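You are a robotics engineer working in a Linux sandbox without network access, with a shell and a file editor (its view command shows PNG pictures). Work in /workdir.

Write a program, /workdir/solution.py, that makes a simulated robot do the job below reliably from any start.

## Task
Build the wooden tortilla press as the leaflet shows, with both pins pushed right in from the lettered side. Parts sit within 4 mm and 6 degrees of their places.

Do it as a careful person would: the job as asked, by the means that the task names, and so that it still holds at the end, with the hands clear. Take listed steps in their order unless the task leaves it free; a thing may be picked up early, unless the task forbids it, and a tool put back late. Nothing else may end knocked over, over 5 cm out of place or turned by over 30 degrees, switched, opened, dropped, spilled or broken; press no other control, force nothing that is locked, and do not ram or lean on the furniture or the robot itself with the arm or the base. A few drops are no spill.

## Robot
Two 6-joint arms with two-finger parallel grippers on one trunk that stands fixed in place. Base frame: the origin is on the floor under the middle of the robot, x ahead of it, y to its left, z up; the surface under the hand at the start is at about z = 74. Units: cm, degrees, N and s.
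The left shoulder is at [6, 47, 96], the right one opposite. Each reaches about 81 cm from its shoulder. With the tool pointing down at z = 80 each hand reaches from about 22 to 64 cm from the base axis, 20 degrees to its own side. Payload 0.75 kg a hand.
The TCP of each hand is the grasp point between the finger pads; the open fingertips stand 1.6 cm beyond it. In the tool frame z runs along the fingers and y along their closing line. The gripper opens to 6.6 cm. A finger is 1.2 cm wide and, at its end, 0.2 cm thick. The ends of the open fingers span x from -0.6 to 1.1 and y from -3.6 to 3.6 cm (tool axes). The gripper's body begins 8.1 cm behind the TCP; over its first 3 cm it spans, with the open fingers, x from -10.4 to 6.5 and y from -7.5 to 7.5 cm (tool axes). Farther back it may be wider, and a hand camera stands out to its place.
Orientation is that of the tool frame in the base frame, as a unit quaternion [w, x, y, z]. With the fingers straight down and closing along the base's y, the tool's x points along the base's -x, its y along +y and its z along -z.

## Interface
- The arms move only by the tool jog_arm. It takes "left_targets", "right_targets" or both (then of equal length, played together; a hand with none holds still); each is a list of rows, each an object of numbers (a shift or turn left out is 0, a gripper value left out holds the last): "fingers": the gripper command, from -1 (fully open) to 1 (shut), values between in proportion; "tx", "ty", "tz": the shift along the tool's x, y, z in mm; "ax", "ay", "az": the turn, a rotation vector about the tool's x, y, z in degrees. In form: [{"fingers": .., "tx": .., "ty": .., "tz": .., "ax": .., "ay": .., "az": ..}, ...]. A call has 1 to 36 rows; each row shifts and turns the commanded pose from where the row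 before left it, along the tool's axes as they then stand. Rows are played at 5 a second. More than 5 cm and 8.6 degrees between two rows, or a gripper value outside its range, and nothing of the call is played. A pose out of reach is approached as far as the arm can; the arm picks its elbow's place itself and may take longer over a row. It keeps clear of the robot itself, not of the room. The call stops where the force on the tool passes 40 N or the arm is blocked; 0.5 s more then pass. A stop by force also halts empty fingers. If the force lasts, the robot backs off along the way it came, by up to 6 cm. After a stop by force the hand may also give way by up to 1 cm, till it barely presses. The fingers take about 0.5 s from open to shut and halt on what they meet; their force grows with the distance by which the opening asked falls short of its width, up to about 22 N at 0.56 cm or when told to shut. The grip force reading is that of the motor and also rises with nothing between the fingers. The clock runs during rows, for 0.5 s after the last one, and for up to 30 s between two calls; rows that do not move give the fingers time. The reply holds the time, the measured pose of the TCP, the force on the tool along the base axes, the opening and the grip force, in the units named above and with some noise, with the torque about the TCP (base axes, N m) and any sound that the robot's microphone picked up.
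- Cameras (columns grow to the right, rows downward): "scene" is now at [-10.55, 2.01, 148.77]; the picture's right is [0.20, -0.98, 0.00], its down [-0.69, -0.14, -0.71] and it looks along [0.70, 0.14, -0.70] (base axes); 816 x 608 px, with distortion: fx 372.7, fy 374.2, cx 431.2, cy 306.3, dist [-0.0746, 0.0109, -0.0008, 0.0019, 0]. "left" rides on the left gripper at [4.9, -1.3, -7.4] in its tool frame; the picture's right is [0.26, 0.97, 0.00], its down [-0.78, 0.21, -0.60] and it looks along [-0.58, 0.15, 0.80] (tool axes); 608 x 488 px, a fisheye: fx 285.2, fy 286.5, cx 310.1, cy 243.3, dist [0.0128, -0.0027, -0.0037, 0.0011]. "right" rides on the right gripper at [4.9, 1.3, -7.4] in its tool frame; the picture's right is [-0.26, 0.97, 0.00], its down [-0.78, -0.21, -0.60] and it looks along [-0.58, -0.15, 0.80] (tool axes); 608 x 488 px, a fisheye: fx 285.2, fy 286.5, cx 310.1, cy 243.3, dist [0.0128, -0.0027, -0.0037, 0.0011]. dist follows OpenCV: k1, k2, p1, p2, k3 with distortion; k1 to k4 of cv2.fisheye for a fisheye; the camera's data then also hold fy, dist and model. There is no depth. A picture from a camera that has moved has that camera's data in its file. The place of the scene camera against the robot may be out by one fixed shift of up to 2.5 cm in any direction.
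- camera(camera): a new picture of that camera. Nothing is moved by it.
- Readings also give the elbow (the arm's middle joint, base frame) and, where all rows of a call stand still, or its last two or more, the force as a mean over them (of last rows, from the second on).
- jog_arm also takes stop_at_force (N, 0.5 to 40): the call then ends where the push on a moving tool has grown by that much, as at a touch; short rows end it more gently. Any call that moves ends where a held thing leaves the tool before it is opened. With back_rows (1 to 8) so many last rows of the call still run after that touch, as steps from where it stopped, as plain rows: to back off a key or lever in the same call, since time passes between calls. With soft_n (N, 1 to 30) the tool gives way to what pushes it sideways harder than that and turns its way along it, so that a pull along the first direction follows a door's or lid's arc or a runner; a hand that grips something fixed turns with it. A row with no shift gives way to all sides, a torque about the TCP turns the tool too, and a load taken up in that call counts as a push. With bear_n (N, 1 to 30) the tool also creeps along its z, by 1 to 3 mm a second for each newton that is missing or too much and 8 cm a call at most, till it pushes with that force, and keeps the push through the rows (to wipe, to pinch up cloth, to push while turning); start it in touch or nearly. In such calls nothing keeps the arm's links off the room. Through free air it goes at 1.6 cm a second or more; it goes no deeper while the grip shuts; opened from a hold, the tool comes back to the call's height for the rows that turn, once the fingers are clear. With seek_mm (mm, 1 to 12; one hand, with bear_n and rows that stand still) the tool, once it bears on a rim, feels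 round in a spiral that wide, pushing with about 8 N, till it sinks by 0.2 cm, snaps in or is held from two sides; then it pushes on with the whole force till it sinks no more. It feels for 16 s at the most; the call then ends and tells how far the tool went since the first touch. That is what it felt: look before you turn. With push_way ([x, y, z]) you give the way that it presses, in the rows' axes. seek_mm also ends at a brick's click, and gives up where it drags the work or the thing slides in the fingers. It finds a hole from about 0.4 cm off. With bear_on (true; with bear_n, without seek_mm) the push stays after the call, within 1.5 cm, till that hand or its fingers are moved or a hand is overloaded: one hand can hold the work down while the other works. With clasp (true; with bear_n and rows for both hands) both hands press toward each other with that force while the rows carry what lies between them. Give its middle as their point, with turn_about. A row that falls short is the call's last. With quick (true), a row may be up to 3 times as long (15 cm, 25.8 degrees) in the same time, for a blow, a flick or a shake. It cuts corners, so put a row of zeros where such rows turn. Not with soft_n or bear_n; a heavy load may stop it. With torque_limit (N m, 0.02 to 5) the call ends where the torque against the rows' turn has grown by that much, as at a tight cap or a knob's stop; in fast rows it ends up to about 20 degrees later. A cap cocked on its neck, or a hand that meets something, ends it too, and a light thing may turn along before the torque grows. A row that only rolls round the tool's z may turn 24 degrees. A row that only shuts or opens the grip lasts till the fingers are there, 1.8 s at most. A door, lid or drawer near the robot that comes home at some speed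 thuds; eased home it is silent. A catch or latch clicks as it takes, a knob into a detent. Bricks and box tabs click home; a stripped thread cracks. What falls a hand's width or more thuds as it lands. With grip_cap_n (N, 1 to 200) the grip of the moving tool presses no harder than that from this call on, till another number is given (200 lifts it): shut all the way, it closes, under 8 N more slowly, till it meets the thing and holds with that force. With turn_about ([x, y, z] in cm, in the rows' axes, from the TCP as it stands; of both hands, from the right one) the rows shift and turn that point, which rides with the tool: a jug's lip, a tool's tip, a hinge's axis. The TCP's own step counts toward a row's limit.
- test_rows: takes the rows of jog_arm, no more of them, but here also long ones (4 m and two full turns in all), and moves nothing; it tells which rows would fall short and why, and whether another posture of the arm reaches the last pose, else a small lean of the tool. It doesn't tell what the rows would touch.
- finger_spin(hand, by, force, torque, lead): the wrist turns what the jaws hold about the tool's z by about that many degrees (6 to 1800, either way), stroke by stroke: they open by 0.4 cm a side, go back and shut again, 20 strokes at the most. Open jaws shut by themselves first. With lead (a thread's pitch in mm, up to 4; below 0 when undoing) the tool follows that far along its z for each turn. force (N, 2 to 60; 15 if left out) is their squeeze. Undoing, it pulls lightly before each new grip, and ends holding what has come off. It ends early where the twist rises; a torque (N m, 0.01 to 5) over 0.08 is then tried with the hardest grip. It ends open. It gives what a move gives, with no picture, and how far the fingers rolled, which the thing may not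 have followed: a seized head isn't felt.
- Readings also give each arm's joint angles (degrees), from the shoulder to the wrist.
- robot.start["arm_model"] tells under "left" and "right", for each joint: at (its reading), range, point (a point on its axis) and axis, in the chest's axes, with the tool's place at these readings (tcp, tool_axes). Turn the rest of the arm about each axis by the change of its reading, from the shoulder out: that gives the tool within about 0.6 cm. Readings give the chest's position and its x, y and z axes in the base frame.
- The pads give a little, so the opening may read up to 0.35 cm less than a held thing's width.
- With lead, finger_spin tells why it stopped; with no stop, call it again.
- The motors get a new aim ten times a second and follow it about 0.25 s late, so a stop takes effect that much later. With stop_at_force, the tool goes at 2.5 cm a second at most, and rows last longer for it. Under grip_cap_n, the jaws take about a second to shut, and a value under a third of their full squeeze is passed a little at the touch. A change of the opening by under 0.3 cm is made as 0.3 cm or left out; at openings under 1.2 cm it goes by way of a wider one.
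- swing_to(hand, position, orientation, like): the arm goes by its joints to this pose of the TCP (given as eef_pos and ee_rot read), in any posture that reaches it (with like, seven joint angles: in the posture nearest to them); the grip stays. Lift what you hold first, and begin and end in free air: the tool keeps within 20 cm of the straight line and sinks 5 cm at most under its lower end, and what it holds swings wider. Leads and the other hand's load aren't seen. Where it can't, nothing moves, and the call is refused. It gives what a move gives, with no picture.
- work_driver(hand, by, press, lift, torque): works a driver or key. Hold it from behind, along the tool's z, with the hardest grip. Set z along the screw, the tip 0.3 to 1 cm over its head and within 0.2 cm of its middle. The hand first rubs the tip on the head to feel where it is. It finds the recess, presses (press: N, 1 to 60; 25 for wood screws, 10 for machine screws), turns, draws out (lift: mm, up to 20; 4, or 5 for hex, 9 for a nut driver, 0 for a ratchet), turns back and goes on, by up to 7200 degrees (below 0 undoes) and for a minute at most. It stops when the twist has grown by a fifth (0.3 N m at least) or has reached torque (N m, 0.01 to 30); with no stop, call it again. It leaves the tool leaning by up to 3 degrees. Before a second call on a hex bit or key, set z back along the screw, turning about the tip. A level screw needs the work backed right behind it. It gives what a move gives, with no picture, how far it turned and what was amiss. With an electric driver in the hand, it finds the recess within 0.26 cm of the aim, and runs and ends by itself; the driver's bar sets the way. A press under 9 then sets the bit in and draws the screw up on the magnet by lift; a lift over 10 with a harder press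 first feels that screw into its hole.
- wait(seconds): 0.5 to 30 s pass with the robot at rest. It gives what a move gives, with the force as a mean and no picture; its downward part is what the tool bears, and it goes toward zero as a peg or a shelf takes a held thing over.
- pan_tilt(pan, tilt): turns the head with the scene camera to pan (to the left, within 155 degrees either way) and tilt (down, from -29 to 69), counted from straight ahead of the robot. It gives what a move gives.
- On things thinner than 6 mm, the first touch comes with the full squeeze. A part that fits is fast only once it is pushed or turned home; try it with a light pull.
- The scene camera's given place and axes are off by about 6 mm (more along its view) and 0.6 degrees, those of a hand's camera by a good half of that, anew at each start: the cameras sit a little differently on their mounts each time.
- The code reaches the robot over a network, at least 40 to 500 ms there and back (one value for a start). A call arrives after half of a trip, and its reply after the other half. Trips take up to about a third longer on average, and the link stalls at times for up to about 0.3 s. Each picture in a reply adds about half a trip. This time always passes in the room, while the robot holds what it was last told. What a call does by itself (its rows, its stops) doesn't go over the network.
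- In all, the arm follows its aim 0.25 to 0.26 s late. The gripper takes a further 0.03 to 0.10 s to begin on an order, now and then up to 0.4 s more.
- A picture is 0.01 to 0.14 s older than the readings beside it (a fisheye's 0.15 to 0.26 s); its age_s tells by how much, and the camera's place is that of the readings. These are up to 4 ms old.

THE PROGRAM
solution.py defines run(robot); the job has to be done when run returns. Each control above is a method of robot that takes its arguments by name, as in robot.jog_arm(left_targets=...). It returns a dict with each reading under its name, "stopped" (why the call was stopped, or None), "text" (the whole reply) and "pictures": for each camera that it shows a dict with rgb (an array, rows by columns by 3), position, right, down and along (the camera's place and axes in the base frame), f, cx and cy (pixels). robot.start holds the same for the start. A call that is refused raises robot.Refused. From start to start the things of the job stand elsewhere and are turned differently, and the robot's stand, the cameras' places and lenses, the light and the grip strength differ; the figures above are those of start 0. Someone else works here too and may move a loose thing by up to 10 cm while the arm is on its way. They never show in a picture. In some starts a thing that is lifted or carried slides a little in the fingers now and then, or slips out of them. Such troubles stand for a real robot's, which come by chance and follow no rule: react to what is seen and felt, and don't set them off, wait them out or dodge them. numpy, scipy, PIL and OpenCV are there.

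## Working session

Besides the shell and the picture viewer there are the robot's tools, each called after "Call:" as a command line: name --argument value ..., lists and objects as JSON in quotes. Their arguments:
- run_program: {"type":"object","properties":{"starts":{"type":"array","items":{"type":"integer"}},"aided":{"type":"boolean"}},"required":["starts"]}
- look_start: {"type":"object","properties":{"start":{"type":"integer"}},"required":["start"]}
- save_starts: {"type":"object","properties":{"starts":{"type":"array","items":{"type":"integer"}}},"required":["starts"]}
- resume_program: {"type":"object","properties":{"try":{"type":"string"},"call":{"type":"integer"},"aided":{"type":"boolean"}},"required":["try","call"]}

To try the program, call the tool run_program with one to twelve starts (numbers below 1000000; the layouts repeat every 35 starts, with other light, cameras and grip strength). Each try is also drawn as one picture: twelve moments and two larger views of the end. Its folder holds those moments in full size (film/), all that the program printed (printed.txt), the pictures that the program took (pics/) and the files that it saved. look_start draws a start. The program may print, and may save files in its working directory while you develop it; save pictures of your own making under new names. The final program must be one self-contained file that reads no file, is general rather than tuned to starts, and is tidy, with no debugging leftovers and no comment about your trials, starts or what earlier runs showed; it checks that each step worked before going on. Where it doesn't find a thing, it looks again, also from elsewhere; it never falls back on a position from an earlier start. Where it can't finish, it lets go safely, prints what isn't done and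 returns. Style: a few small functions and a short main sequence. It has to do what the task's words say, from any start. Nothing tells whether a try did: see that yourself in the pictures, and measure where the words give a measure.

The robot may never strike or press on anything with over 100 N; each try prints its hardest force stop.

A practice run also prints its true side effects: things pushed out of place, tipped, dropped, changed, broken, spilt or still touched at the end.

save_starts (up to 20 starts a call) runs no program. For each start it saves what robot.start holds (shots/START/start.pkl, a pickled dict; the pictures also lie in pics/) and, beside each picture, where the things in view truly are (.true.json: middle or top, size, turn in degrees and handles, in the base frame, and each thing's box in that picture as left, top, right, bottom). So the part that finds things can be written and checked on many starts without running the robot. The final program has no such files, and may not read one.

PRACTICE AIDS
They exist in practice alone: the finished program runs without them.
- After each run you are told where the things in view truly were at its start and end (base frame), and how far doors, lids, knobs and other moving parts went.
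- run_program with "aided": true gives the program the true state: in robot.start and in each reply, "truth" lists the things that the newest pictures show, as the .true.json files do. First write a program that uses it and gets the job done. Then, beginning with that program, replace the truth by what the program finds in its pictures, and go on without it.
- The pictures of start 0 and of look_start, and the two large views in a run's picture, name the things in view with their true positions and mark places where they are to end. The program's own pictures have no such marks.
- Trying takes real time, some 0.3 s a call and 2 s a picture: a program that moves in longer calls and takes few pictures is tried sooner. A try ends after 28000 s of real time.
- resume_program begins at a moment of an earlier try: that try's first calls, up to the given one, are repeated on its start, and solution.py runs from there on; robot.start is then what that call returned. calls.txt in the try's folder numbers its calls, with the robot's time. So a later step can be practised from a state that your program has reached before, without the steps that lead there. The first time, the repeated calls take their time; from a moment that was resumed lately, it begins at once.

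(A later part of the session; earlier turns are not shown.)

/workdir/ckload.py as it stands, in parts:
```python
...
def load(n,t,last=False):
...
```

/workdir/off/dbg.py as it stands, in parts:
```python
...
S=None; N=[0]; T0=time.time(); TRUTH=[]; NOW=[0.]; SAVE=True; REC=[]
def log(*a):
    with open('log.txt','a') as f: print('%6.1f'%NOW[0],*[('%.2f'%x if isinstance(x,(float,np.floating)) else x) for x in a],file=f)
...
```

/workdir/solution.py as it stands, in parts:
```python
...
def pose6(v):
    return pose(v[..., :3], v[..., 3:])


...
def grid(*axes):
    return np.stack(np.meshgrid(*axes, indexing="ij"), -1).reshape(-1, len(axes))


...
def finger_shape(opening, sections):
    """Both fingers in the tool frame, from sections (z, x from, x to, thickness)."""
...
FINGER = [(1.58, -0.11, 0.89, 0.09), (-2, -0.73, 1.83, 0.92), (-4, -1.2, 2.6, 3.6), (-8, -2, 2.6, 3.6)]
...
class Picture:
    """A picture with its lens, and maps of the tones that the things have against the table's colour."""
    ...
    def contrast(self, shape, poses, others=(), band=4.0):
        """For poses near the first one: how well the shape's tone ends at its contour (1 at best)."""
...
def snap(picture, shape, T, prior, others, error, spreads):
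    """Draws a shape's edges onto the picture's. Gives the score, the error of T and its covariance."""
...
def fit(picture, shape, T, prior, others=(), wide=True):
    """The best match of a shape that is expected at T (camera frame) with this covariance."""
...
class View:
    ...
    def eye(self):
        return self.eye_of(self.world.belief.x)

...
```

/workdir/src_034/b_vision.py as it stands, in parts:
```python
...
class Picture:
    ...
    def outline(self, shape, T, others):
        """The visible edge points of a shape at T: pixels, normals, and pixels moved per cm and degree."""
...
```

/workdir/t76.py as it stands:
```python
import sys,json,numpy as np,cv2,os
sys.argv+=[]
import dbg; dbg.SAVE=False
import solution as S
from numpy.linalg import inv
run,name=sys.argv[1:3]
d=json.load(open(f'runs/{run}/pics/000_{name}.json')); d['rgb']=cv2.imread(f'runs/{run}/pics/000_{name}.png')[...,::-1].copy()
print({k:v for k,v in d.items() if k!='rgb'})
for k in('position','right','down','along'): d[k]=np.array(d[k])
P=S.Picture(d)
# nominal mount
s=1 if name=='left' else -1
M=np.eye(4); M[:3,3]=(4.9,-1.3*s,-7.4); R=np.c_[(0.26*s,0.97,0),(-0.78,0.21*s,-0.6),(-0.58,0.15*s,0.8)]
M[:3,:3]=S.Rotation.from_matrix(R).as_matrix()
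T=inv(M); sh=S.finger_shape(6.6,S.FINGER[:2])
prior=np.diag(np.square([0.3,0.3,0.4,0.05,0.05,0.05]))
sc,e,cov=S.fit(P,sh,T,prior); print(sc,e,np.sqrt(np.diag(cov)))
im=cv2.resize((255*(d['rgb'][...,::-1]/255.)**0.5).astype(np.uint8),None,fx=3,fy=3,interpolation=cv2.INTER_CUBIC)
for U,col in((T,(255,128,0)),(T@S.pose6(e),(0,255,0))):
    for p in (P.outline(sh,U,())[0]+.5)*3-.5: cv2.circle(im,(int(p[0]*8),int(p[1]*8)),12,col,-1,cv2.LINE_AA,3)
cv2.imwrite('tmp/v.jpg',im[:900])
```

View /workdir/tmp/v.jpg

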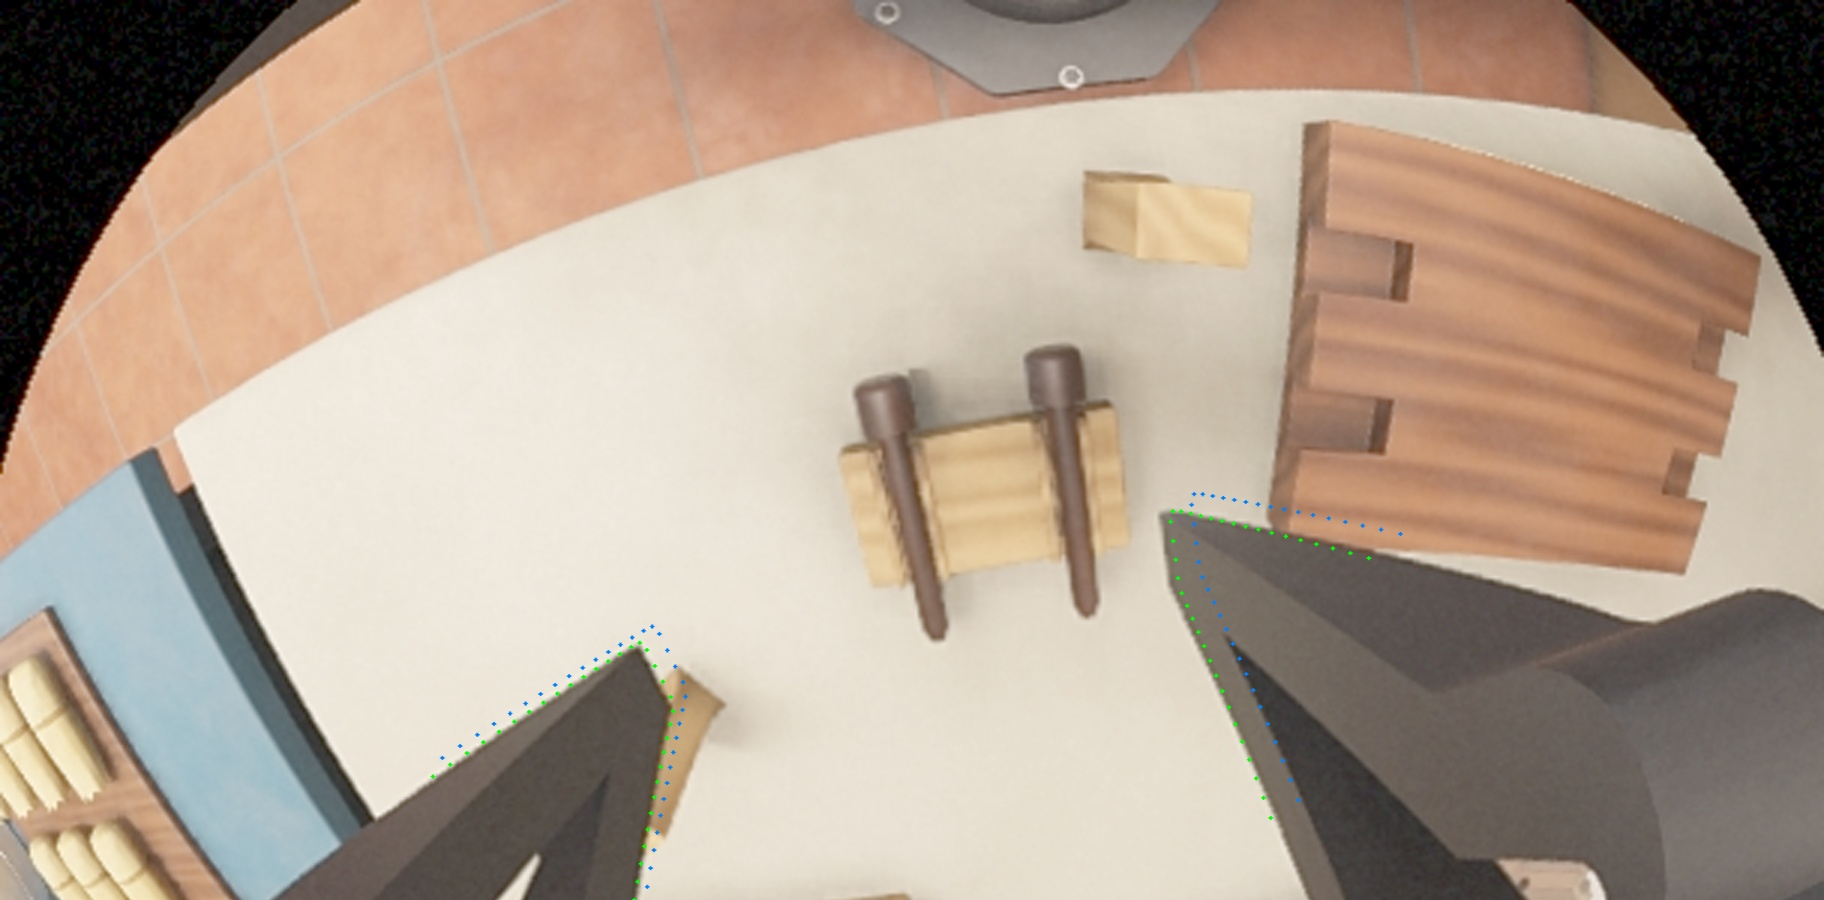

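```bash
cd /workdir && cat > t77.py <<'EOF'
import sys,json,numpy as np,cv2,os,glob,time
import dbg; dbg.SAVE=False
import solution as S
from numpy.linalg import inv
seen=set()
prior=np.diag(np.square([0.3,0.3,0.4,0.05,0.05,0.05]))
for run in sorted(glob.glob('runs/03[2345]_*')):
  st=run.split('start')[1]
  if st in seen: continue
  seen.add(st)
  logged={l.split()[1]:np.array(l[l.index('[')+1:l.index(']')].split(),float)[:3] for l in open(run+'/log.txt') if ' mount ' in l}
  for name in 'left','right':
    d=json.load(open(f'{run}/pics/000_{name}.json')); d['rgb']=cv2.imread(f'{run}/pics/000_{name}.png')[...,::-1].copy()
    for k in('position','right','down','along'): d[k]=np.array(d[k])
    P=S.Picture(d)
    s=1 if name=='left' else -1
    M=np.eye(4); M[:3,3]=(4.9,-1.3*s,-7.4); R=np.c_[(0.26*s,0.97,0),(-0.78,0.21*s,-0.6),(-0.58,0.15*s,0.8)]
    M[:3,:3]=S.Rotation.from_matrix(R).as_matrix()
    T=inv(M); sh=S.finger_shape(6.6,S.FINGER[:2])
    sc,e,cov=S.fit(P,sh,T,prior)
    tr=[]
    for sd in S.grid([-.5,0,.5],[-.5,0,.5],[-.7,0,.7],[0],[0],[0]):
        a,b,c=S.snap(P,sh,T,prior,(),sd,(6,4,2.5,1.5,1,0.8))
        tone=P.contrast(sh,(T@S.pose6(b))[None],(),2)[0]
        tr.append((a,tone,b[:3]))
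    b1=max(tr,key=lambda t:t[0]); 
    print(st,name,'log',logged[name],'fit %.2f'%sc,e[:3],'| best %.2f tone %.2f'%b1[:2],b1[2],'<<<<' if abs(b1[2]-logged[name]).max()>0.25 else '',flush=True)
EOF
python3 t77.py
```

```text
115 left log [ 0.41 -0.01 -0.29] fit 0.92 [ 0.41 -0.17 -0.19] | best 0.92 tone 0.52 [ 0.41 -0.17 -0.19] 
115 right log [-0.16  0.52  0.09] fit 0.94 [-0.07  0.57  0.11] | best 0.94 tone 0.49 [-0.07  0.57  0.11] 
116 left log [ 0.1   0.44 -0.59] fit 0.88 [ 0.16  0.27 -0.46] | best 0.88 tone 0.44 [ 0.16  0.27 -0.46] 
116 right log [ 0.29  0.22 -0.75] fit 0.92 [ 0.32  0.3  -0.69] | best 0.92 tone 0.50 [ 0.32  0.3  -0.69] 
117 left log [-0.26 -0.15  0.15] fit 0.88 [-0.15 -0.16  0.24] | best 0.88 tone 0.45 [-0.15 -0.16  0.25] 
117 right log [ 0.79 -0.02 -0.4 ] fit 0.90 [ 0.77  0.04 -0.36] | best 0.90 tone 0.43 [ 0.77  0.04 -0.36] 
118 left log [ 0.33 -0.11 -0.53] fit 0.91 [ 0.43 -0.28 -0.37] | best 0.91 tone 0.41 [ 0.43 -0.28 -0.37] 
118 right log [ 0.11  0.19 -0.18] fit 0.93 [ 0.14  0.3  -0.11] | best 0.93 tone 0.47 [ 0.14  0.3  -0.11] 
119 left log [-0.75 -0.01 -0.25] fit 0.83 [-0.65  0.05 -0.09] | best 0.83 tone 0.56 [-0.65  0.05 -0.09] 
119 right log [ 0.12 -0.12  0.8 ] fit 0.88 [ 0.01 -0.16  0.78] | best 0.88 tone 0.55 [ 0.01 -0.16  0.78] 
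120 left log [ 0.31  0.3  -0.67] fit 0.89 [ 0.51  0.19 -0.52] | best 0.89 tone 0.43 [ 0.51  0.19 -0.53] 
120 right log [-0.01  0.   -0.25] fit 0.91 [-0.02  0.05 -0.19] | best 0.91 tone 0.46 [-0.02  0.05 -0.19] 
121 left log [ 0.15 -0.16 -0.28] fit 0.94 [ 0.29 -0.26 -0.15] | best 0.94 tone 0.57 [ 0.28 -0.26 -0.15] 
121 right log [ 0.14  0.08 -0.04] fit 0.90 [ 0.11  0.1  -0.02] | best 0.90 tone 0.47 [ 0.11  0.1  -0.01] 
122 left log [-0.06  0.22  0.1 ] fit 0.88 [-0.1   0.32  0.25] | best 0.89 tone 0.44 [-0.1   0.32  0.25] 
122 right log [ 0.17  0.27 -0.51] fit 0.90 [ 0.22  0.24 -0.48] | best 0.91 tone 0.41 [ 0.22  0.24 -0.48] 
123 left log [ 0.27 -0.28 -0.39] fit 0.92 [ 0.4  -0.23 -0.3 ] | best 0.92 tone 0.43 [ 0.4  -0.23 -0.31] 
123 right log [-0.27  0.2   0.22] fit 0.93 [-0.28  0.21  0.22] | best 0.93 tone 0.02 [-0.28  0.21  0.22] 
124 left log [-0.28 -0.41 -0.46] fit 0.93 [-0.29 -0.26 -0.29] | best 0.93 tone 0.40 [-0.29 -0.26 -0.29] 
124 right log [-0.18  0.15 -0.44] fit 0.88 [-0.19  0.09 -0.36] | best 0.89 tone 0.42 [-0.18  0.09 -0.36] 
125 left log [ 0.23  0.12 -0.47] fit 0.86 [ 0.29 -0.02 -0.31] | best 0.86 tone 0.51 [ 0.29 -0.02 -0.31] 
125 right log [-0.41 -0.08  0.24] fit 0.84 [-0.38 -0.02  0.32] | best 0.84 tone 0.45 [-0.38 -0.02  0.32] 
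126 left log [ 0.25 -0.53 -0.32] fit 0.93 [ 0.15 -0.5  -0.2 ] | best 0.93 tone 0.40 [ 0.15 -0.5  -0.2 ] 
126 right log [-0.39  0.01 -0.01] fit 0.91 [-0.31  0.01  0.02] | best 0.91 tone 0.45 [-0.31  0.01  0.02] 
127 left log [-0.06 -0.03  0.18] fit 0.92 [-0.2  -0.05  0.34] | best 0.92 tone 0.49 [-0.2  -0.05  0.34] 
127 right log [-0.35  0.15  0.53] fit 0.93 [-0.25  0.14  0.62] | best 0.93 tone 0.49 [-0.25  0.14  0.62] 
128 left log [-0.23  0.46 -0.05] fit 0.88 [-0.12  0.46  0.08] | best 0.89 tone 0.47 [-0.12  0.46  0.08] 
128 right log [-0.35 -0.19  0.11] fit 0.87 [-0.39 -0.18  0.14] | best 0.87 tone 0.35 [-0.39 -0.18  0.14] 
129 left log [-0.14  0.01  0.47] fit 0.91 [-0.11 -0.14  0.58] | best 0.91 tone 0.45 [-0.11 -0.14  0.58] 
129 right log [ 0.14  0.21 -0.71] fit 0.93 [ 0.21  0.25 -0.65] | best 0.93 tone 0.53 [ 0.21  0.25 -0.65] 
130 left log [-0.06 -0.13 -0.19] fit 0.90 [ 0.03  0.02 -0.04] | best 0.90 tone 0.43 [ 0.03  0.01 -0.04] 
130 right log [-0.07 -0.02 -0.15] fit 0.91 [-0.08 -0.08 -0.12] | best 0.91 tone 0.35 [-0.08 -0.08 -0.12] 
131 left log [-0.1  -0.44 -0.12] fit 0.94 [-0.07 -0.37 -0.  ] | best 0.94 tone 0.39 [-0.07 -0.37 -0.  ] 
131 right log [-0.01  0.3  -0.35] fit 0.93 [ 0.    0.27 -0.3 ] | best 0.94 tone 0.46 [ 0.    0.27 -0.3 ] 
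132 left log [ 0.02  0.46 -0.27] fit 0.86 [ 0.16  0.54 -0.08] | best 0.87 tone 0.46 [ 0.16  0.54 -0.09] 
132 right log [ 0.07 -0.09 -0.21] fit 0.91 [ 0.04 -0.11 -0.11] | best 0.91 tone 0.43 [ 0.04 -0.11 -0.11] 
133 left log [-0.11 -0.14 -0.28] fit 0.92 [-0.2  -0.13 -0.17] | best 0.92 tone 0.38 [-0.2  -0.13 -0.17] 
133 right log [-0.24  0.11  0.2 ] fit 0.89 [-0.16  0.13  0.22] | best 0.89 tone 0.43 [-0.16  0.13  0.22] 
134 left log [ 0.21 -0.18 -0.69] fit 0.93 [ 0.34 -0.12 -0.53] | best 0.93 tone 0.43 [ 0.34 -0.12 -0.54] 
134 right log [-0.11  0.26 -0.35] fit 0.91 [-0.12  0.21 -0.3 ] | best 0.91 tone 0.38 [-0.12  0.2  -0.3 ] 
135 left log [-0.34  0.05  0.24] fit 0.93 [-0.26 -0.06  0.37] | best 0.93 tone 0.47 [-0.26 -0.06  0.37] 
135 right log [-0.44 -0.22 -0.04] fit 0.86 [-0.46 -0.15  0.01] | best 0.86 tone 0.34 [-0.46 -0.15  0.01] 
136 left log [ 0.6  0.  -0.7] fit 0.88 [ 0.72 -0.1  -0.57] | best 0.88 tone 0.42 [ 0.72 -0.1  -0.57] 
136 right log [ 0.51  0.14 -0.67] fit 0.92 [ 0.52  0.19 -0.64] | best 0.92 tone 0.51 [ 0.52  0.19 -0.64] 
137 left log [-0.54 -0.05 -0.14] fit 0.92 [-0.47  0.09 -0.02] | best 0.92 tone 0.46 [-0.47  0.09 -0.02] 
137 right log [ 0.24 -0.03 -0.13] fit 0.93 [ 0.23 -0.04 -0.07] | best 0.93 tone 0.37 [ 0.23 -0.04 -0.08] 
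138 left log [0.22 0.37 0.09] fit 0.90 [0.16 0.24 0.24] | best 0.90 tone 0.52 [0.16 0.24 0.24] 
138 right log [-0.05 -0.34  0.27] fit 0.85 [ 0.04 -0.27  0.37] | best 0.86 tone 0.41 [ 0.04 -0.27  0.37] 
139 left log [ 0.32  0.19 -0.11] fit 0.89 [ 0.25  0.21 -0.01] | best 0.89 tone 0.43 [ 0.25  0.21 -0.01] 
139 right log [ 0.27  0.45 -0.34] fit 0.90 [ 0.32  0.46 -0.32] | best 0.90 tone 0.44 [ 0.32  0.46 -0.32] 
140 left log [-0.12  0.19  0.2 ] fit 0.91 [0.01 0.15 0.3 ] | best 0.91 tone 0.33 [0.01 0.15 0.3 ] 
140 right log [-0.03 -0.23 -0.06] fit 0.89 [-0.03 -0.17  0.  ] | best 0.89 tone 0.25 [-0.03 -0.17  0.  ] 
141 left log [-0.05 -0.42  0.14] fit 0.94 [-0.13 -0.47  0.26] | best 0.94 tone 0.47 [-0.13 -0.47  0.26] 
141 right log [-0.22  0.16  0.11] fit 0.92 [-0.12  0.19  0.16] | best 0.92 tone 0.36 [-0.12  0.19  0.16] 
142 left log [0.04 0.21 0.75] fit 0.89 [-0.04  0.19  0.88] | best 0.90 tone 0.42 [-0.04  0.19  0.88] 
142 right log [ 0.1   0.24 -0.42] fit 0.91 [ 0.2   0.26 -0.38] | best 0.91 tone 0.33 [ 0.2   0.26 -0.38] 
143 left log [-0.21 -0.2  -0.1 ] fit 0.84 [-0.31 -0.23  0.03] | best 0.84 tone 0.43 [-0.31 -0.23  0.04] 
143 right log [-0.4  -0.3  -0.04] fit 0.89 [-0.31 -0.3   0.  ] | best 0.89 tone 0.36 [-0.31 -0.3   0.  ] 
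144 left log [-0.41  0.11  0.52] fit 0.91 [-0.31 -0.01  0.62] | best 0.91 tone 0.56 [-0.31 -0.01  0.62] 
144 right log [-0.56 -0.09  0.07] fit 0.87 [-0.54 -0.03  0.09] | best 0.87 tone 0.55 [-0.54 -0.03  0.09] 
145 left log [ 0.23 -0.29  0.04] fit 0.92 [ 0.18 -0.19  0.15] | best 0.92 tone 0.45 [ 0.18 -0.19  0.15] 
145 right log [-0.16  0.23  0.11] fit 0.92 [-0.13  0.18  0.15] | best 0.92 tone 0.43 [-0.13  0.18  0.15] 
146 left log [ 0.46 -0.1  -0.64] fit 0.91 [ 0.46 -0.01 -0.48] | best 0.91 tone 0.44 [ 0.46 -0.01 -0.48] 
146 right log [0.05 0.13 0.29] fit 0.90 [0.08 0.09 0.33] | best 0.90 tone 0.42 [0.08 0.09 0.33] 
147 left log [-0.27 -0.1  -0.09] fit 0.92 [-0.32 -0.2  -0.02] | best 0.92 tone 0.45 [-0.32 -0.2  -0.02] 
147 right log [-0.36  0.21  0.  ] fit 0.93 [-0.27  0.26  0.02] | best 0.93 tone 0.33 [-0.27  0.26  0.02] 
148 left log [-0.16 -0.06 -0.07] fit 0.92 [ 0.   -0.16  0.05] | best 0.92 tone 0.50 [ 0.   -0.16  0.05] 
148 right log [0.22 0.06 0.16] fit 0.93 [0.22 0.12 0.22] | best 0.93 tone 0.42 [0.22 0.12 0.22] 
149 left log [ 0.06 -0.52 -0.55] fit 0.93 [ 0.16 -0.47 -0.42] | best 0.93 tone 0.52 [ 0.16 -0.47 -0.42] 
149 right log [-0.09  0.14  0.15] fit 0.90 [-0.13  0.11  0.2 ] | best 0.90 tone 0.51 [-0.13  0.11  0.2 ] 
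168 left log [ 0.16 -0.07 -0.46] fit 0.93 [ 0.27 -0.18 -0.34] | best 0.93 tone 0.53 [ 0.27 -0.18 -0.34] 
168 right log [ 0.17  0.27 -0.02] fit 0.93 [0.17 0.34 0.04] | best 0.93 tone 0.50 [0.17 0.34 0.04] 
150 left log [ 0.69 -0.52 -0.5 ] fit 0.90 [ 0.75 -0.56 -0.44] | best 0.90 tone 0.26 [ 0.75 -0.56 -0.44] 
150 right log [ 0.21 -0.16 -0.38] fit 0.91 [ 0.21 -0.11 -0.38] | best 0.91 tone 0.29 [ 0.21 -0.11 -0.38] 
151 left log [0.08 0.3  0.23] fit 0.89 [0.1  0.13 0.36] | best 0.89 tone 0.47 [0.1  0.13 0.36] 
151 right log [-0.41 -0.18  0.25] fit 0.90 [-0.36 -0.12  0.32] | best 0.90 tone 0.47 [-0.36 -0.12  0.32] 
152 left log [-0.42 -0.16  0.39] fit 0.93 [-0.29 -0.27  0.48] | best 0.93 tone 0.50 [-0.29 -0.27  0.48] 
152 right log [ 0.   -0.08 -0.58] fit 0.76 [-0.17 -0.27  0.02] | best 0.80 tone 0.25 [ 0.02 -0.04 -0.53] 
153 left log [0.09 0.04 0.12] fit 0.92 [ 0.07 -0.07  0.26] | best 0.92 tone 0.42 [ 0.07 -0.07  0.26] 
153 right log [ 0.36 -0.22 -0.51] fit 0.87 [ 0.41 -0.15 -0.46] | best 0.87 tone 0.43 [ 0.41 -0.15 -0.46] 
```

```bash
cd /workdir && cat >> t76.py <<'EOF'
tr=[]
for sd in S.grid([-.5,0,.5],[-.5,0,.5],[-.7,0,.7],[0],[0],[0]):
    a,b,c=S.snap(P,sh,T,prior,(),sd,(6,4,2.5,1.5,1,0.8))
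    tone=P.contrast(sh,(T@S.pose6(b))[None],(),2)[0]
    tr.append((a,tone,b))
for t in sorted(tr,key=lambda t:-t[0]): print('%.2f %.2f'%t[:2],t[2])
b=max(tr,key=lambda t:t[0])[2]; c=max(tr,key=lambda t:t[1])[2]
im=cv2.resize((255*(d['rgb'][...,::-1]/255.)**0.5).astype(np.uint8),None,fx=3,fy=3,interpolation=cv2.INTER_CUBIC)
for U,col in((T@S.pose6(b),(0,0,255)),(T@S.pose6(c),(0,255,0))):
    for p in (P.outline(sh,U,())[0]+.5)*3-.5: cv2.circle(im,(int(p[0]*8),int(p[1]*8)),12,col,-1,cv2.LINE_AA,3)
cv2.imwrite('tmp/v.jpg',im[400:1000,300:1600])
EOF
python3 t76.py 035_start152 right
```

```text
{'position': [32.94, -16.35, 107.84], 'right': [0.2519, 0.9677, -0.0122], 'down': [0.7838, -0.1966, 0.5892], 'along': [0.5678, -0.1579, -0.808], 'f': 285.2, 'cx': 310.1, 'cy': 243.3, 'fy': 286.5, 'dist': [0.0128, -0.0027, -0.0037, 0.0011], 'model': 'fisheye', 'age_s': 0.243}
0.7636694323599432 [-0.17 -0.27  0.02  0.05  0.   -0.05] [0.01 0.01 0.03 0.05 0.05 0.05]
0.80 0.25 [ 0.02 -0.04 -0.53 -0.01 -0.    0.06]
0.80 0.25 [ 0.02 -0.04 -0.53 -0.01 -0.    0.05]
0.80 0.25 [ 0.02 -0.04 -0.53 -0.01 -0.    0.06]
0.80 0.25 [ 0.02 -0.04 -0.53 -0.01 -0.    0.06]
0.80 0.25 [ 0.02 -0.04 -0.53 -0.01 -0.    0.06]
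0.80 0.25 [ 0.02 -0.04 -0.53 -0.01 -0.    0.06]
0.80 0.25 [ 0.02 -0.04 -0.53 -0.01 -0.    0.06]
0.77 0.43 [-0.17 -0.27  0.02  0.05  0.   -0.05]
0.77 0.43 [-0.17 -0.27  0.02  0.05  0.   -0.05]
0.77 0.43 [-0.17 -0.27  0.02  0.05  0.   -0.05]
0.77 0.43 [-0.17 -0.27  0.02  0.05  0.   -0.05]
0.77 0.43 [-0.17 -0.27  0.02  0.05  0.   -0.05]
0.77 0.43 [-0.17 -0.27  0.02  0.05  0.   -0.05]
0.77 0.43 [-0.17 -0.27  0.02  0.05  0.   -0.05]
0.77 0.43 [-0.17 -0.27  0.02  0.05  0.   -0.05]
0.77 0.43 [-0.17 -0.27  0.02  0.05  0.   -0.05]
0.76 0.43 [-0.17 -0.27  0.02  0.05  0.   -0.05]
0.76 0.43 [-0.17 -0.27  0.02  0.05  0.   -0.05]
0.76 0.43 [-0.17 -0.27  0.02  0.05  0.   -0.05]
0.76 0.43 [-0.17 -0.27  0.02  0.05  0.   -0.05]
0.76 0.43 [-0.17 -0.27  0.02  0.05  0.   -0.05]
0.76 0.43 [-0.17 -0.27  0.02  0.05  0.   -0.05]
0.59 0.18 [ 0.33  0.27 -1.12  0.01  0.01 -0.01]
0.59 0.17 [ 0.37  0.32 -1.22  0.01  0.01 -0.  ]
0.47 0.13 [-0.12 -0.31  0.6   0.02 -0.   -0.  ]
0.47 0.13 [-0.12 -0.31  0.61  0.02 -0.   -0.  ]
0.43 0.05 [ 0.49  0.16  0.3   0.01  0.   -0.  ]
```

View /workdir/tmp/v.jpg

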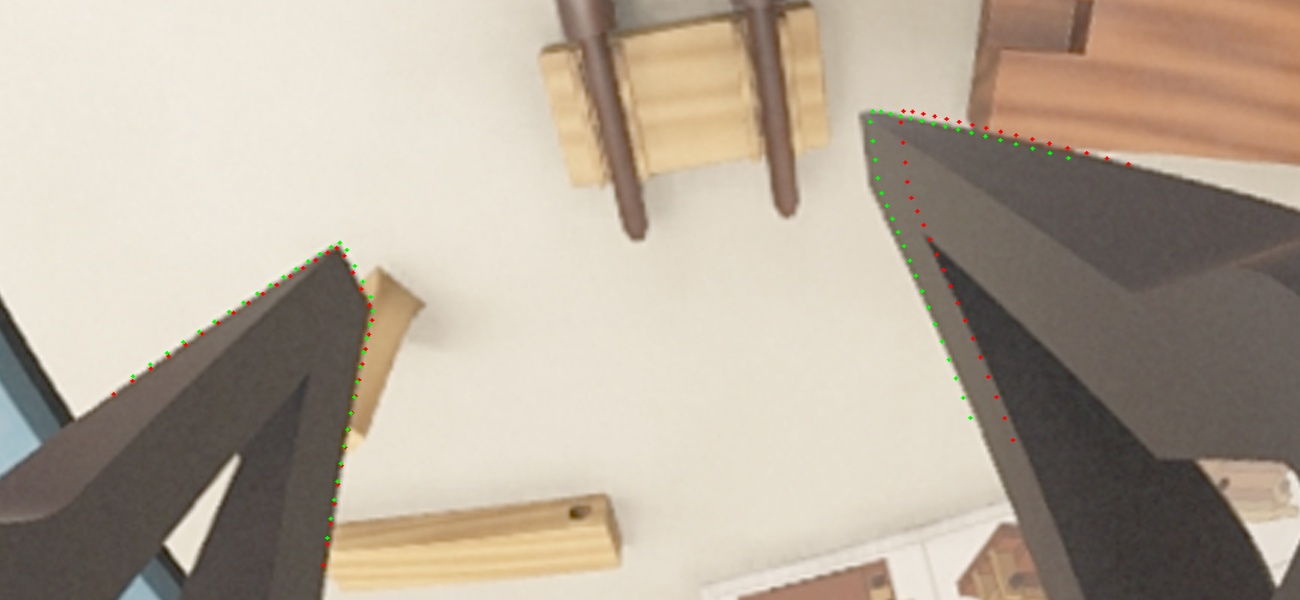

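```bash
cd /workdir && cat > t78.py <<'EOF'
import sys,json,numpy as np,cv2,os,glob,time
import dbg; dbg.SAVE=False
import solution as S
from numpy.linalg import inv
seen=set(); R_=[]
for run in sorted(glob.glob('runs/03[2345]_*')):
  st=run.split('start')[1]
  if st in seen: continue
  seen.add(st)
  for name in 'left','right':
    d=json.load(open(f'{run}/pics/000_{name}.json')); d['rgb']=cv2.imread(f'{run}/pics/000_{name}.png')[...,::-1].copy()
    for k in('position','right','down','along'): d[k]=np.array(d[k])
    P=S.Picture(d)
    s=1 if name=='left' else -1
    M=np.eye(4); M[:3,3]=(4.9,-1.3*s,-7.4); R=np.c_[(0.26*s,0.97,0),(-0.78,0.21*s,-0.6),(-0.58,0.15*s,0.8)]
    M[:3,:3]=S.Rotation.from_matrix(R).as_matrix()
    T=inv(M); sh=S.finger_shape(6.6,S.FINGER[:2])
    o=[]
    for r in 0.05,0.4,1.5:
        prior=np.diag(np.square([0.3,0.3,0.4,r,r,r]))
        sc,e,cov=S.fit(P,sh,T,prior); o+=[sc,*e]
    R_.append([s,*o])
    print(st,name,'%.2f'%o[0],np.array(o[1:4]),'%.2f'%o[7],np.array(o[8:14]),'%.2f'%o[14],np.array(o[15:]),flush=True)
R_=np.array(R_)
for s in 1,-1: print(R_[R_[:,0]==s].mean(0)); print(R_[R_[:,0]==s].std(0))
print(np.sqrt(np.diag(cov)))
EOF
python3 t78.py
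```

```text
115 left 0.92 [ 0.41 -0.17 -0.19] 0.93 [ 0.41 -0.18 -0.18 -0.59  0.31 -0.41] 0.94 [ 0.4  -0.2  -0.16 -1.21  0.47 -0.79]
115 right 0.94 [-0.07  0.57  0.11] 0.94 [-0.08  0.56  0.11  0.36 -0.1  -0.06] 0.94 [-0.08  0.57  0.12  0.62 -0.16  0.09]
116 left 0.88 [ 0.16  0.27 -0.46] 0.92 [ 0.15  0.24 -0.46 -1.06 -0.35 -0.56] 0.94 [ 0.13  0.22 -0.43 -2.05 -0.49 -1.21]
116 right 0.92 [ 0.32  0.3  -0.69] 0.93 [ 0.31  0.31 -0.68  0.81 -0.12  0.14] 0.94 [ 0.31  0.33 -0.67  1.43 -0.16  0.52]
117 left 0.88 [-0.15 -0.16  0.24] 0.93 [-0.16 -0.15  0.27 -0.89 -0.16  0.15] 0.95 [-0.17 -0.17  0.28 -1.56 -0.27 -0.24]
117 right 0.90 [ 0.77  0.04 -0.36] 0.92 [ 0.76  0.06 -0.33  0.78  0.32  0.22] 0.93 [ 0.77  0.07 -0.29  1.46  0.96  0.64]
118 left 0.91 [ 0.43 -0.28 -0.37] 0.93 [ 0.42 -0.29 -0.36 -0.82  0.2  -0.2 ] 0.94 [ 0.42 -0.31 -0.34 -1.5   0.35 -0.59]
118 right 0.93 [ 0.14  0.3  -0.11] 0.94 [ 0.14  0.3  -0.1   0.66  0.07  0.09] 0.95 [ 0.13  0.31 -0.09  1.21  0.12  0.41]
119 left 0.83 [-0.65  0.05 -0.09] 0.92 [-0.66  0.06 -0.07 -0.85 -0.82  0.18] 0.94 [-0.67  0.04 -0.05 -1.44 -1.32 -0.22]
119 right 0.88 [ 0.01 -0.16  0.78] 0.92 [ 0.   -0.16  0.81  0.99  0.12 -0.  ] 0.94 [-0.   -0.14  0.83  1.91  0.2   0.49]
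120 left 0.89 [ 0.51  0.19 -0.52] 0.92 [ 0.5   0.18 -0.51 -1.    0.1  -0.19] 0.94 [ 0.49  0.16 -0.49 -1.75  0.18 -0.61]
120 right 0.91 [-0.02  0.05 -0.19] 0.92 [-0.03  0.06 -0.18  0.85 -0.3   0.08] 0.93 [-0.04  0.07 -0.17  1.51 -0.43  0.5 ]
121 left 0.94 [ 0.29 -0.26 -0.15] 0.94 [ 0.28 -0.27 -0.14 -0.57  0.16 -0.1 ] 0.95 [ 0.28 -0.28 -0.12 -1.09  0.25 -0.39]
121 right 0.90 [ 0.11  0.1  -0.02] 0.92 [ 0.1   0.11 -0.    0.86  0.1   0.1 ] 0.93 [0.1  0.13 0.02 1.63 0.19 0.56]
122 left 0.88 [-0.1   0.32  0.25] 0.92 [-0.11  0.32  0.27 -1.04 -0.2  -0.13] 0.94 [-0.13  0.3   0.3  -1.97 -0.31 -0.71]
122 right 0.90 [ 0.22  0.24 -0.48] 0.93 [ 0.21  0.24 -0.47  0.87  0.04 -0.03] 0.94 [ 0.21  0.25 -0.45  1.48  0.04  0.34]
123 left 0.92 [ 0.4  -0.23 -0.3 ] 0.93 [ 0.39 -0.24 -0.29 -0.67  0.23 -0.23] 0.93 [ 0.39 -0.26 -0.28 -1.3   0.32 -0.59]
123 right 0.93 [-0.28  0.21  0.22] 0.94 [-0.29  0.21  0.23  0.56 -0.25  0.04] 0.94 [-0.29  0.22  0.24  0.96 -0.37  0.3 ]
124 left 0.93 [-0.29 -0.26 -0.29] 0.93 [-0.3  -0.27 -0.29 -0.52 -0.58 -0.26] 0.94 [-0.31 -0.28 -0.29 -1.02 -0.89 -0.63]
124 right 0.88 [-0.19  0.09 -0.36] 0.91 [-0.2   0.11 -0.35  0.67 -0.57  0.57] 0.93 [-0.21  0.14 -0.34  1.46 -0.84  1.14]
125 left 0.86 [ 0.29 -0.02 -0.31] 0.93 [ 0.28 -0.02 -0.29 -1.12  0.03  0.05] 0.94 [ 0.27 -0.04 -0.27 -1.91  0.06 -0.4 ]
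125 right 0.84 [-0.38 -0.02  0.32] 0.92 [-0.4  -0.03  0.37  1.02 -0.27 -0.15] 0.94 [-0.41 -0.01  0.39  1.83 -0.4   0.34]
126 left 0.93 [ 0.15 -0.5  -0.2 ] 0.94 [ 0.14 -0.5  -0.19 -0.58 -0.18  0.01] 0.94 [ 0.14 -0.51 -0.19 -1.03 -0.26 -0.25]
126 right 0.91 [-0.31  0.01  0.02] 0.93 [-0.32  0.01  0.03  0.84 -0.43  0.1 ] 0.95 [-0.34  0.03  0.05  1.57 -0.66  0.6 ]
127 left 0.92 [-0.2  -0.05  0.34] 0.94 [-0.21 -0.05  0.35 -0.76 -0.21 -0.13] 0.95 [-0.22 -0.07  0.37 -1.49 -0.32 -0.59]
127 right 0.93 [-0.25  0.14  0.62] 0.93 [-0.25  0.15  0.63  0.57 -0.26  0.23] 0.94 [-0.26  0.16  0.64  1.18 -0.43  0.62]
128 left 0.88 [-0.12  0.46  0.08] 0.92 [-0.12  0.45  0.09 -0.96 -0.05 -0.16] 0.94 [-0.14  0.43  0.12 -1.87 -0.09 -0.76]
128 right 0.87 [-0.39 -0.18  0.14] 0.92 [-0.4  -0.18  0.16  1.03 -0.38  0.1 ] 0.94 [-0.41 -0.16  0.19  1.91 -0.58  0.7 ]
129 left 0.91 [-0.11 -0.14  0.58] 0.93 [-0.11 -0.13  0.58 -0.76 -0.13  0.11] 0.94 [-0.12 -0.15  0.59 -1.34 -0.23 -0.23]
129 right 0.93 [ 0.21  0.25 -0.65] 0.94 [ 0.2   0.26 -0.64  0.64 -0.11  0.13] 0.94 [ 0.2   0.28 -0.63  1.17 -0.09  0.47]
130 left 0.90 [ 0.03  0.02 -0.04] 0.92 [ 0.02  0.   -0.02 -0.93 -0.17 -0.23] 0.94 [ 0.01 -0.02  0.   -1.81 -0.2  -0.78]
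130 right 0.91 [-0.08 -0.08 -0.12] 0.92 [-0.1  -0.06 -0.11  0.84 -0.24  0.35] 0.94 [-0.11 -0.04 -0.09  1.66 -0.36  0.9 ]
131 left 0.94 [-0.07 -0.37 -0.  ] 0.94 [-0.07 -0.37 -0.   -0.43 -0.05 -0.1 ] 0.95 [-0.07 -0.38  0.01 -0.78 -0.07 -0.33]
131 right 0.93 [ 0.    0.27 -0.3 ] 0.94 [-0.01  0.28 -0.29  0.56 -0.37  0.3 ] 0.95 [-0.01  0.29 -0.28  1.15 -0.54  0.7 ]
132 left 0.86 [ 0.16  0.54 -0.08] 0.91 [ 0.15  0.51 -0.07 -1.15  0.06 -0.45] 0.94 [ 0.13  0.49 -0.03 -2.27  0.1  -1.15]
132 right 0.91 [ 0.04 -0.11 -0.11] 0.93 [ 0.03 -0.1  -0.09  0.86 -0.06  0.24] 0.95 [ 0.02 -0.08 -0.07  1.67 -0.08  0.76]
133 left 0.92 [-0.2  -0.13 -0.17] 0.94 [-0.21 -0.14 -0.16 -0.78 -0.42 -0.13] 0.95 [-0.22 -0.15 -0.15 -1.47 -0.63 -0.59]
133 right 0.89 [-0.16  0.13  0.22] 0.93 [-0.17  0.13  0.23  0.9  -0.23 -0.06] 0.95 [-0.18  0.14  0.25  1.61 -0.33  0.37]
134 left 0.93 [ 0.34 -0.12 -0.53] 0.94 [ 0.34 -0.13 -0.52 -0.65  0.05 -0.24] 0.94 [ 0.33 -0.15 -0.5  -1.25  0.12 -0.63]
134 right 0.91 [-0.12  0.21 -0.3 ] 0.92 [-0.13  0.22 -0.29  0.77 -0.37  0.25] 0.94 [-0.15  0.24 -0.27  1.58 -0.51  0.79]
135 left 0.93 [-0.26 -0.06  0.37] 0.94 [-0.27 -0.07  0.38 -0.65 -0.39 -0.23] 0.95 [-0.28 -0.08  0.39 -1.3  -0.61 -0.66]
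135 right 0.86 [-0.46 -0.15  0.01] 0.92 [-0.45 -0.15 -0.03  1.05 -0.51  0.07] 0.94 [-0.47 -0.13 -0.    1.96 -0.78  0.7 ]
136 left 0.88 [ 0.72 -0.1  -0.57] 0.92 [ 0.72 -0.1  -0.56 -0.82  0.46  0.11] 0.93 [ 0.72 -0.12 -0.53 -1.41  0.83 -0.23]
136 right 0.92 [ 0.52  0.19 -0.64] 0.92 [ 0.52  0.21 -0.62  0.67  0.02  0.51] 0.94 [ 0.51  0.23 -0.61  1.33  0.06  0.92]
137 left 0.92 [-0.47  0.09 -0.02] 0.93 [-0.48  0.08 -0.01 -0.61 -0.54 -0.34] 0.94 [-0.5   0.06  0.   -1.3  -0.86 -0.88]
137 right 0.93 [ 0.23 -0.04 -0.07] 0.94 [ 0.22 -0.02 -0.06  0.77  0.08  0.37] 0.94 [ 0.22 -0.01 -0.04  1.5   0.15  0.82]
138 left 0.90 [0.16 0.24 0.24] 0.93 [ 0.16  0.21  0.25 -0.86  0.   -0.52] 0.94 [ 0.15  0.19  0.28 -1.79 -0.   -1.09]
138 right 0.85 [ 0.04 -0.27  0.37] 0.90 [ 0.02 -0.28  0.43  1.02  0.07  0.06] 0.91 [ 0.01 -0.26  0.47  1.98  0.14  0.61]
139 left 0.89 [ 0.25  0.21 -0.01] 0.92 [ 0.24  0.19  0.01 -1.03  0.39 -0.29] 0.94 [ 0.23  0.17  0.04 -1.98  0.64 -0.86]
139 right 0.90 [ 0.32  0.46 -0.32] 0.93 [ 0.32  0.46 -0.31  0.77  0.16 -0.16] 0.94 [ 0.32  0.47 -0.3   1.31  0.25  0.14]
140 left 0.91 [0.01 0.15 0.3 ] 0.93 [-0.    0.13  0.32 -0.85 -0.05 -0.44] 0.95 [-0.01  0.1   0.34 -1.78 -0.08 -1.02]
140 right 0.89 [-0.03 -0.17  0.  ] 0.91 [-0.04 -0.16  0.01  0.88 -0.12  0.19] 0.92 [-0.05 -0.13  0.04  1.8  -0.17  0.78]
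141 left 0.94 [-0.13 -0.47  0.26] 0.94 [-0.14 -0.47  0.27 -0.47 -0.05 -0.02] 0.94 [-0.14 -0.48  0.27 -0.86 -0.06 -0.25]
141 right 0.92 [-0.12  0.19  0.16] 0.94 [-0.13  0.2   0.18  0.84 -0.12  0.08] 0.95 [-0.14  0.21  0.19  1.56 -0.18  0.54]
142 left 0.89 [-0.04  0.19  0.88] 0.92 [-0.05  0.19  0.9  -0.87  0.15 -0.04] 0.94 [-0.06  0.18  0.93 -1.68  0.24 -0.49]
142 right 0.91 [ 0.2   0.26 -0.38] 0.92 [ 0.19  0.27 -0.37  0.76 -0.13  0.13] 0.93 [ 0.18  0.28 -0.36  1.4  -0.16  0.52]
143 left 0.84 [-0.31 -0.23  0.03] 0.93 [-0.32 -0.21  0.07 -0.96 -0.34  0.28] 0.95 [-0.33 -0.23  0.08 -1.58 -0.52 -0.1 ]
143 right 0.89 [-0.31 -0.3   0.  ] 0.92 [-0.33 -0.3   0.02  0.97 -0.41  0.22] 0.94 [-0.34 -0.28  0.05  1.88 -0.61  0.85]
144 left 0.91 [-0.31 -0.01  0.62] 0.93 [-0.32 -0.01  0.63 -0.76 -0.3  -0.1 ] 0.94 [-0.33 -0.03  0.65 -1.53 -0.48 -0.58]
144 right 0.87 [-0.54 -0.03  0.09] 0.92 [-0.55 -0.02  0.09  0.86 -0.74  0.14] 0.94 [-0.57  0.    0.11  1.67 -1.16  0.7 ]
145 left 0.92 [ 0.18 -0.19  0.15] 0.93 [ 0.17 -0.2   0.16 -0.82 -0.12 -0.21] 0.94 [ 0.16 -0.21  0.18 -1.58 -0.18 -0.64]
145 right 0.92 [-0.13  0.18  0.15] 0.92 [-0.14  0.19  0.16  0.59 -0.13  0.36] 0.94 [-0.15  0.21  0.18  1.32 -0.14  0.84]
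146 left 0.91 [ 0.46 -0.01 -0.48] 0.93 [ 0.45 -0.02 -0.46 -0.8   0.35 -0.09] 0.94 [ 0.45 -0.03 -0.44 -1.39  0.52 -0.43]
146 right 0.90 [0.08 0.09 0.33] 0.91 [0.08 0.09 0.33 0.8  0.08 0.05] 0.92 [0.07 0.11 0.35 1.57 0.19 0.49]
147 left 0.92 [-0.32 -0.2  -0.02] 0.93 [-0.33 -0.21 -0.02 -0.62 -0.5  -0.36] 0.95 [-0.34 -0.23 -0.   -1.3  -0.75 -0.86]
147 right 0.93 [-0.27  0.26  0.02] 0.94 [-0.28  0.27  0.03  0.61 -0.38  0.24] 0.95 [-0.28  0.29  0.04  1.2  -0.6   0.66]
148 left 0.92 [ 0.   -0.16  0.05] 0.94 [-0.01 -0.17  0.06 -0.79 -0.23 -0.32] 0.95 [-0.02 -0.19  0.08 -1.58 -0.34 -0.82]
148 right 0.93 [0.22 0.12 0.22] 0.94 [0.21 0.14 0.24 0.58 0.12 0.45] 0.95 [0.21 0.16 0.25 1.21 0.2  0.84]
149 left 0.93 [ 0.16 -0.47 -0.42] 0.94 [ 0.16 -0.48 -0.41 -0.54  0.   -0.33] 0.94 [ 0.15 -0.5  -0.4  -1.08  0.02 -0.7 ]
149 right 0.90 [-0.13  0.11  0.2 ] 0.93 [-0.14  0.11  0.2   0.74 -0.2   0.11] 0.93 [-0.15  0.13  0.22  1.46 -0.36  0.58]
168 left 0.93 [ 0.27 -0.18 -0.34] 0.94 [ 0.26 -0.19 -0.32 -0.71 -0.14 -0.22] 0.95 [ 0.26 -0.2  -0.31 -1.3  -0.21 -0.57]
168 right 0.93 [0.17 0.34 0.04] 0.94 [0.17 0.35 0.05 0.67 0.15 0.01] 0.95 [0.17 0.36 0.06 1.2  0.24 0.3 ]
150 left 0.90 [ 0.75 -0.56 -0.44] 0.92 [ 0.76 -0.56 -0.43 -0.49  0.44  0.15] 0.93 [ 0.77 -0.57 -0.41 -0.81  0.98 -0.04]
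150 right 0.91 [ 0.21 -0.11 -0.38] 0.93 [ 0.2  -0.09 -0.36  0.94  0.18  0.33] 0.94 [ 0.19 -0.07 -0.33  1.79  0.28  0.88]
151 left 0.89 [0.1  0.13 0.36] 0.93 [ 0.09  0.12  0.37 -1.   -0.1  -0.19] 0.94 [ 0.08  0.1   0.4  -1.97 -0.18 -0.74]
151 right 0.90 [-0.36 -0.12  0.32] 0.93 [-0.37 -0.12  0.34  0.85 -0.36  0.14] 0.94 [-0.39 -0.1   0.36  1.67 -0.55  0.68]
152 left 0.93 [-0.29 -0.27  0.48] 0.94 [-0.29 -0.28  0.49 -0.55 -0.16 -0.18] 0.94 [-0.3  -0.3   0.5  -1.1  -0.24 -0.54]
152 right 0.76 [-0.17 -0.27  0.02] 0.92 [-0.21 -0.3   0.13  1.23 -0.33 -0.14] 0.94 [-0.22 -0.28  0.16  2.18 -0.48  0.44]
153 left 0.92 [ 0.07 -0.07  0.26] 0.94 [ 0.07 -0.08  0.27 -0.77  0.08 -0.1 ] 0.95 [ 0.06 -0.09  0.29 -1.42  0.11 -0.47]
153 right 0.87 [ 0.41 -0.15 -0.46] 0.92 [ 0.4  -0.13 -0.43  1.12  0.17  0.2 ] 0.94 [ 0.39 -0.11 -0.4   2.02  0.28  0.72]
[ 1.    0.91  0.06 -0.07 -0.01 -0.04 -0.    0.03  0.93  0.05 -0.08 -0.   -0.78 -0.08 -0.16  0.94  0.04 -0.09  0.02 -1.47 -0.11 -0.59]
[0.   0.03 0.31 0.25 0.35 0.01 0.01 0.02 0.01 0.31 0.25 0.35 0.19 0.28 0.19 0.   0.32 0.24 0.35 0.35 0.46 0.28]
[-1.    0.9  -0.01  0.07 -0.04  0.04 -0.01 -0.03  0.93 -0.02  0.08 -0.02  0.8  -0.14  0.15  0.94 -0.03  0.1  -0.01  1.52 -0.19  0.61]
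[0.   0.03 0.28 0.2  0.33 0.01 0.01 0.02 0.01 0.28 0.2  0.33 0.18 0.24 0.17 0.01 0.28 0.2  0.33 0.31 0.4  0.22]
[0.01 0.01 0.03 0.35 0.28 0.23]
```

```bash
cd /workdir && for f in runs/03[2345]_*/log.txt; do awk -v f=${f:5:12} '/ drag lever| choose lever/{d=$0; r=""} / reach /{r=r" "$NF} /gripped lever/{g=1; print f, substr(d,1,80), "R", r} g&&/pic.*lever/{print "        ",substr($0,13,90); g=0}' $f; done | grep -A1 " 0\.[2-9][0-9]$" | grep -v "^--" | cut -c1-170
```

```text
032_start120  284.8 drag lever right [-3.6  0.   2.   0.  -0.   0. ] [46.48 -7.27 -1.26] [ 34 R  0.18 0.38 0.30 0.25
          pic 34 lever 0.86 n 182 e [ 0.04 -0.04  0.25  0.21  0.22  0.42] sd [0.01 0.01 0.01 0.3  0
032_start120  854.0 choose lever 0.70 right [ 35.45 -29.12  74.  ] [ 2.25  0.    1.8   0.   3 R  0.24 0.13 0.30 0.36 0.22
          pic 170 lever 0.91 n 121 e [ 0.06 -0.2   0.04  0.69 -0.19  0.28] sd [0.03 0.02 0.02 0.6  
032_start123  716.4 drag lever right [  9.6   0.    2.    0.   -0.  180. ] [  65.82  -34.73 - R  0.20 0.38 0.17 0.20
          pic 138 lever 0.91 n 173 e [-0.16  0.08  0.23  0.12 -0.11 -0.1 ] sd [0.01 0.01 0.02 0.32 
033_start127  709.1 choose lever 0.16 right [ 49.28 -42.03  74.  ] [ 2.29  0.    1.9   0.   1 R  0.13 0.40 0.34 0.35
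          pic 150 lever 0.95 n 116 e [-0.01 -0.02 -0.   -0.04  0.09  0.12] sd [0.03 0.03 0.02 0.74 
033_start133  738.2 drag lever right [  9.62   0.     2.14  31.26  -0.   177.27] [ 62.34 -20. R  0.20 0.23 0.25 0.07 0.34 0.19 0.24
          pic 157 lever 0.90 n 161 e [-0.15  0.17 -0.01  0.24 -0.23 -0.68] sd [0.01 0.01 0.02 0.28 
033_start133  790.9 drag lever left [ -4.38   0.     1.86 -31.26   0.   177.27] [ 54.3    3.5 R  0.11 0.23 0.25 0.32
          pic 165 lever 0.90 n 101 e [-0.09  0.02  0.03  0.11  0.31  1.27] sd [0.02 0.01 0.02 0.31 
034_start139  736.3 choose lever 0.93 right [ 63.79 -23.65  74.02] [ 2.26  0.    1.83  0.   2 R  0.09 0.41 0.24 0.27
          pic 144 lever 0.94 n 105 e [ 0.01 -0.22 -0.1  -0.04 -0.3   0.19] sd [0.04 0.03 0.02 0.73 
034_start140  856.7 drag lever right [10.38  0.    1.86  0.   20.    0.  ] [ 71.28 -20.91 175 R  0.04 0.36 0.29 0.26
          pic 181 lever 0.94 n 70 e [ 0.15 -0.03 -0.04 -0.01  0.01 -0.17] sd [0.02 0.02 0.04 0.37 0
034_start140  902.7 choose lever 0.07 right [ 57.16 -26.94  74.  ] [ 2.29  0.    1.93  0.   1 R  0.12 0.20 0.20 0.23
          pic 188 lever 0.95 n 113 e [ 0.01  0.09 -0.05  0.1  -0.06 -0.04] sd [0.04 0.03 0.02 0.7  
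034_start149  570.9 choose lever 2.33 right [ 58.67 -15.48  74.01] [ 2.21  0.    1.74  0.   4 R  0.14 0.20 0.18 0.25
          pic 127 lever 0.92 n 120 e [-0.02 -0.16  0.04  0.2   0.21  0.19] sd [0.04 0.03 0.02 0.67 
035_start133  832.0 drag lever right [  9.62   0.     2.14  31.26  -0.   177.27] [ 62.43 -20. R  0.36 0.06 0.15 0.16 0.35
          pic 180 lever 0.90 n 161 e [-0.27  0.12 -0.02 -0.15 -0.03 -0.28] sd [0.01 0.01 0.02 0.28 
035_start151  918.9 drag lever right [ -4.38   0.     1.86 -31.26   0.   177.27] [ 65.59 -24. R  0.27 0.05 0.19 0.18 0.27
          pic 153 lever 0.90 n 103 e [-0.18  0.09  0.07 -0.14  0.34  0.51] sd [0.02 0.02 0.02 0.36 
035_start152  704.4 drag lever right [ -4.38   0.     1.86 -31.26   0.   177.27] [ 66.44 -38. R  0.12 0.38 0.34 0.35
          pic 147 lever 0.90 n 101 e [ 0.02  0.31 -0.12 -0.25  0.4  -0.83] sd [0.02 0.02 0.02 0.36 
035_start152  776.1 choose lever 1.19 right [ 56.78 -42.33  74.  ] [ 2.23  0.    1.77  0.   3 R  0.17 0.35 0.35 0.35
          pic 157 lever 0.89 n 108 e [ 0.05 -0.59 -0.06 -0.17  0.03  0.78] sd [0.04 0.03 0.03 0.67 
035_start153  652.4 drag lever right [10.38  0.    1.86  0.   20.    0.  ] [ 75.59 -38.28 146 R  0.19 0.21 0.37 0.50
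          pic 132 lever 0.94 n 68 e [ 0.19  0.03 -0.08  0.03 -0.04 -0.58] sd [0.02 0.02 0.04 0.37 0
```

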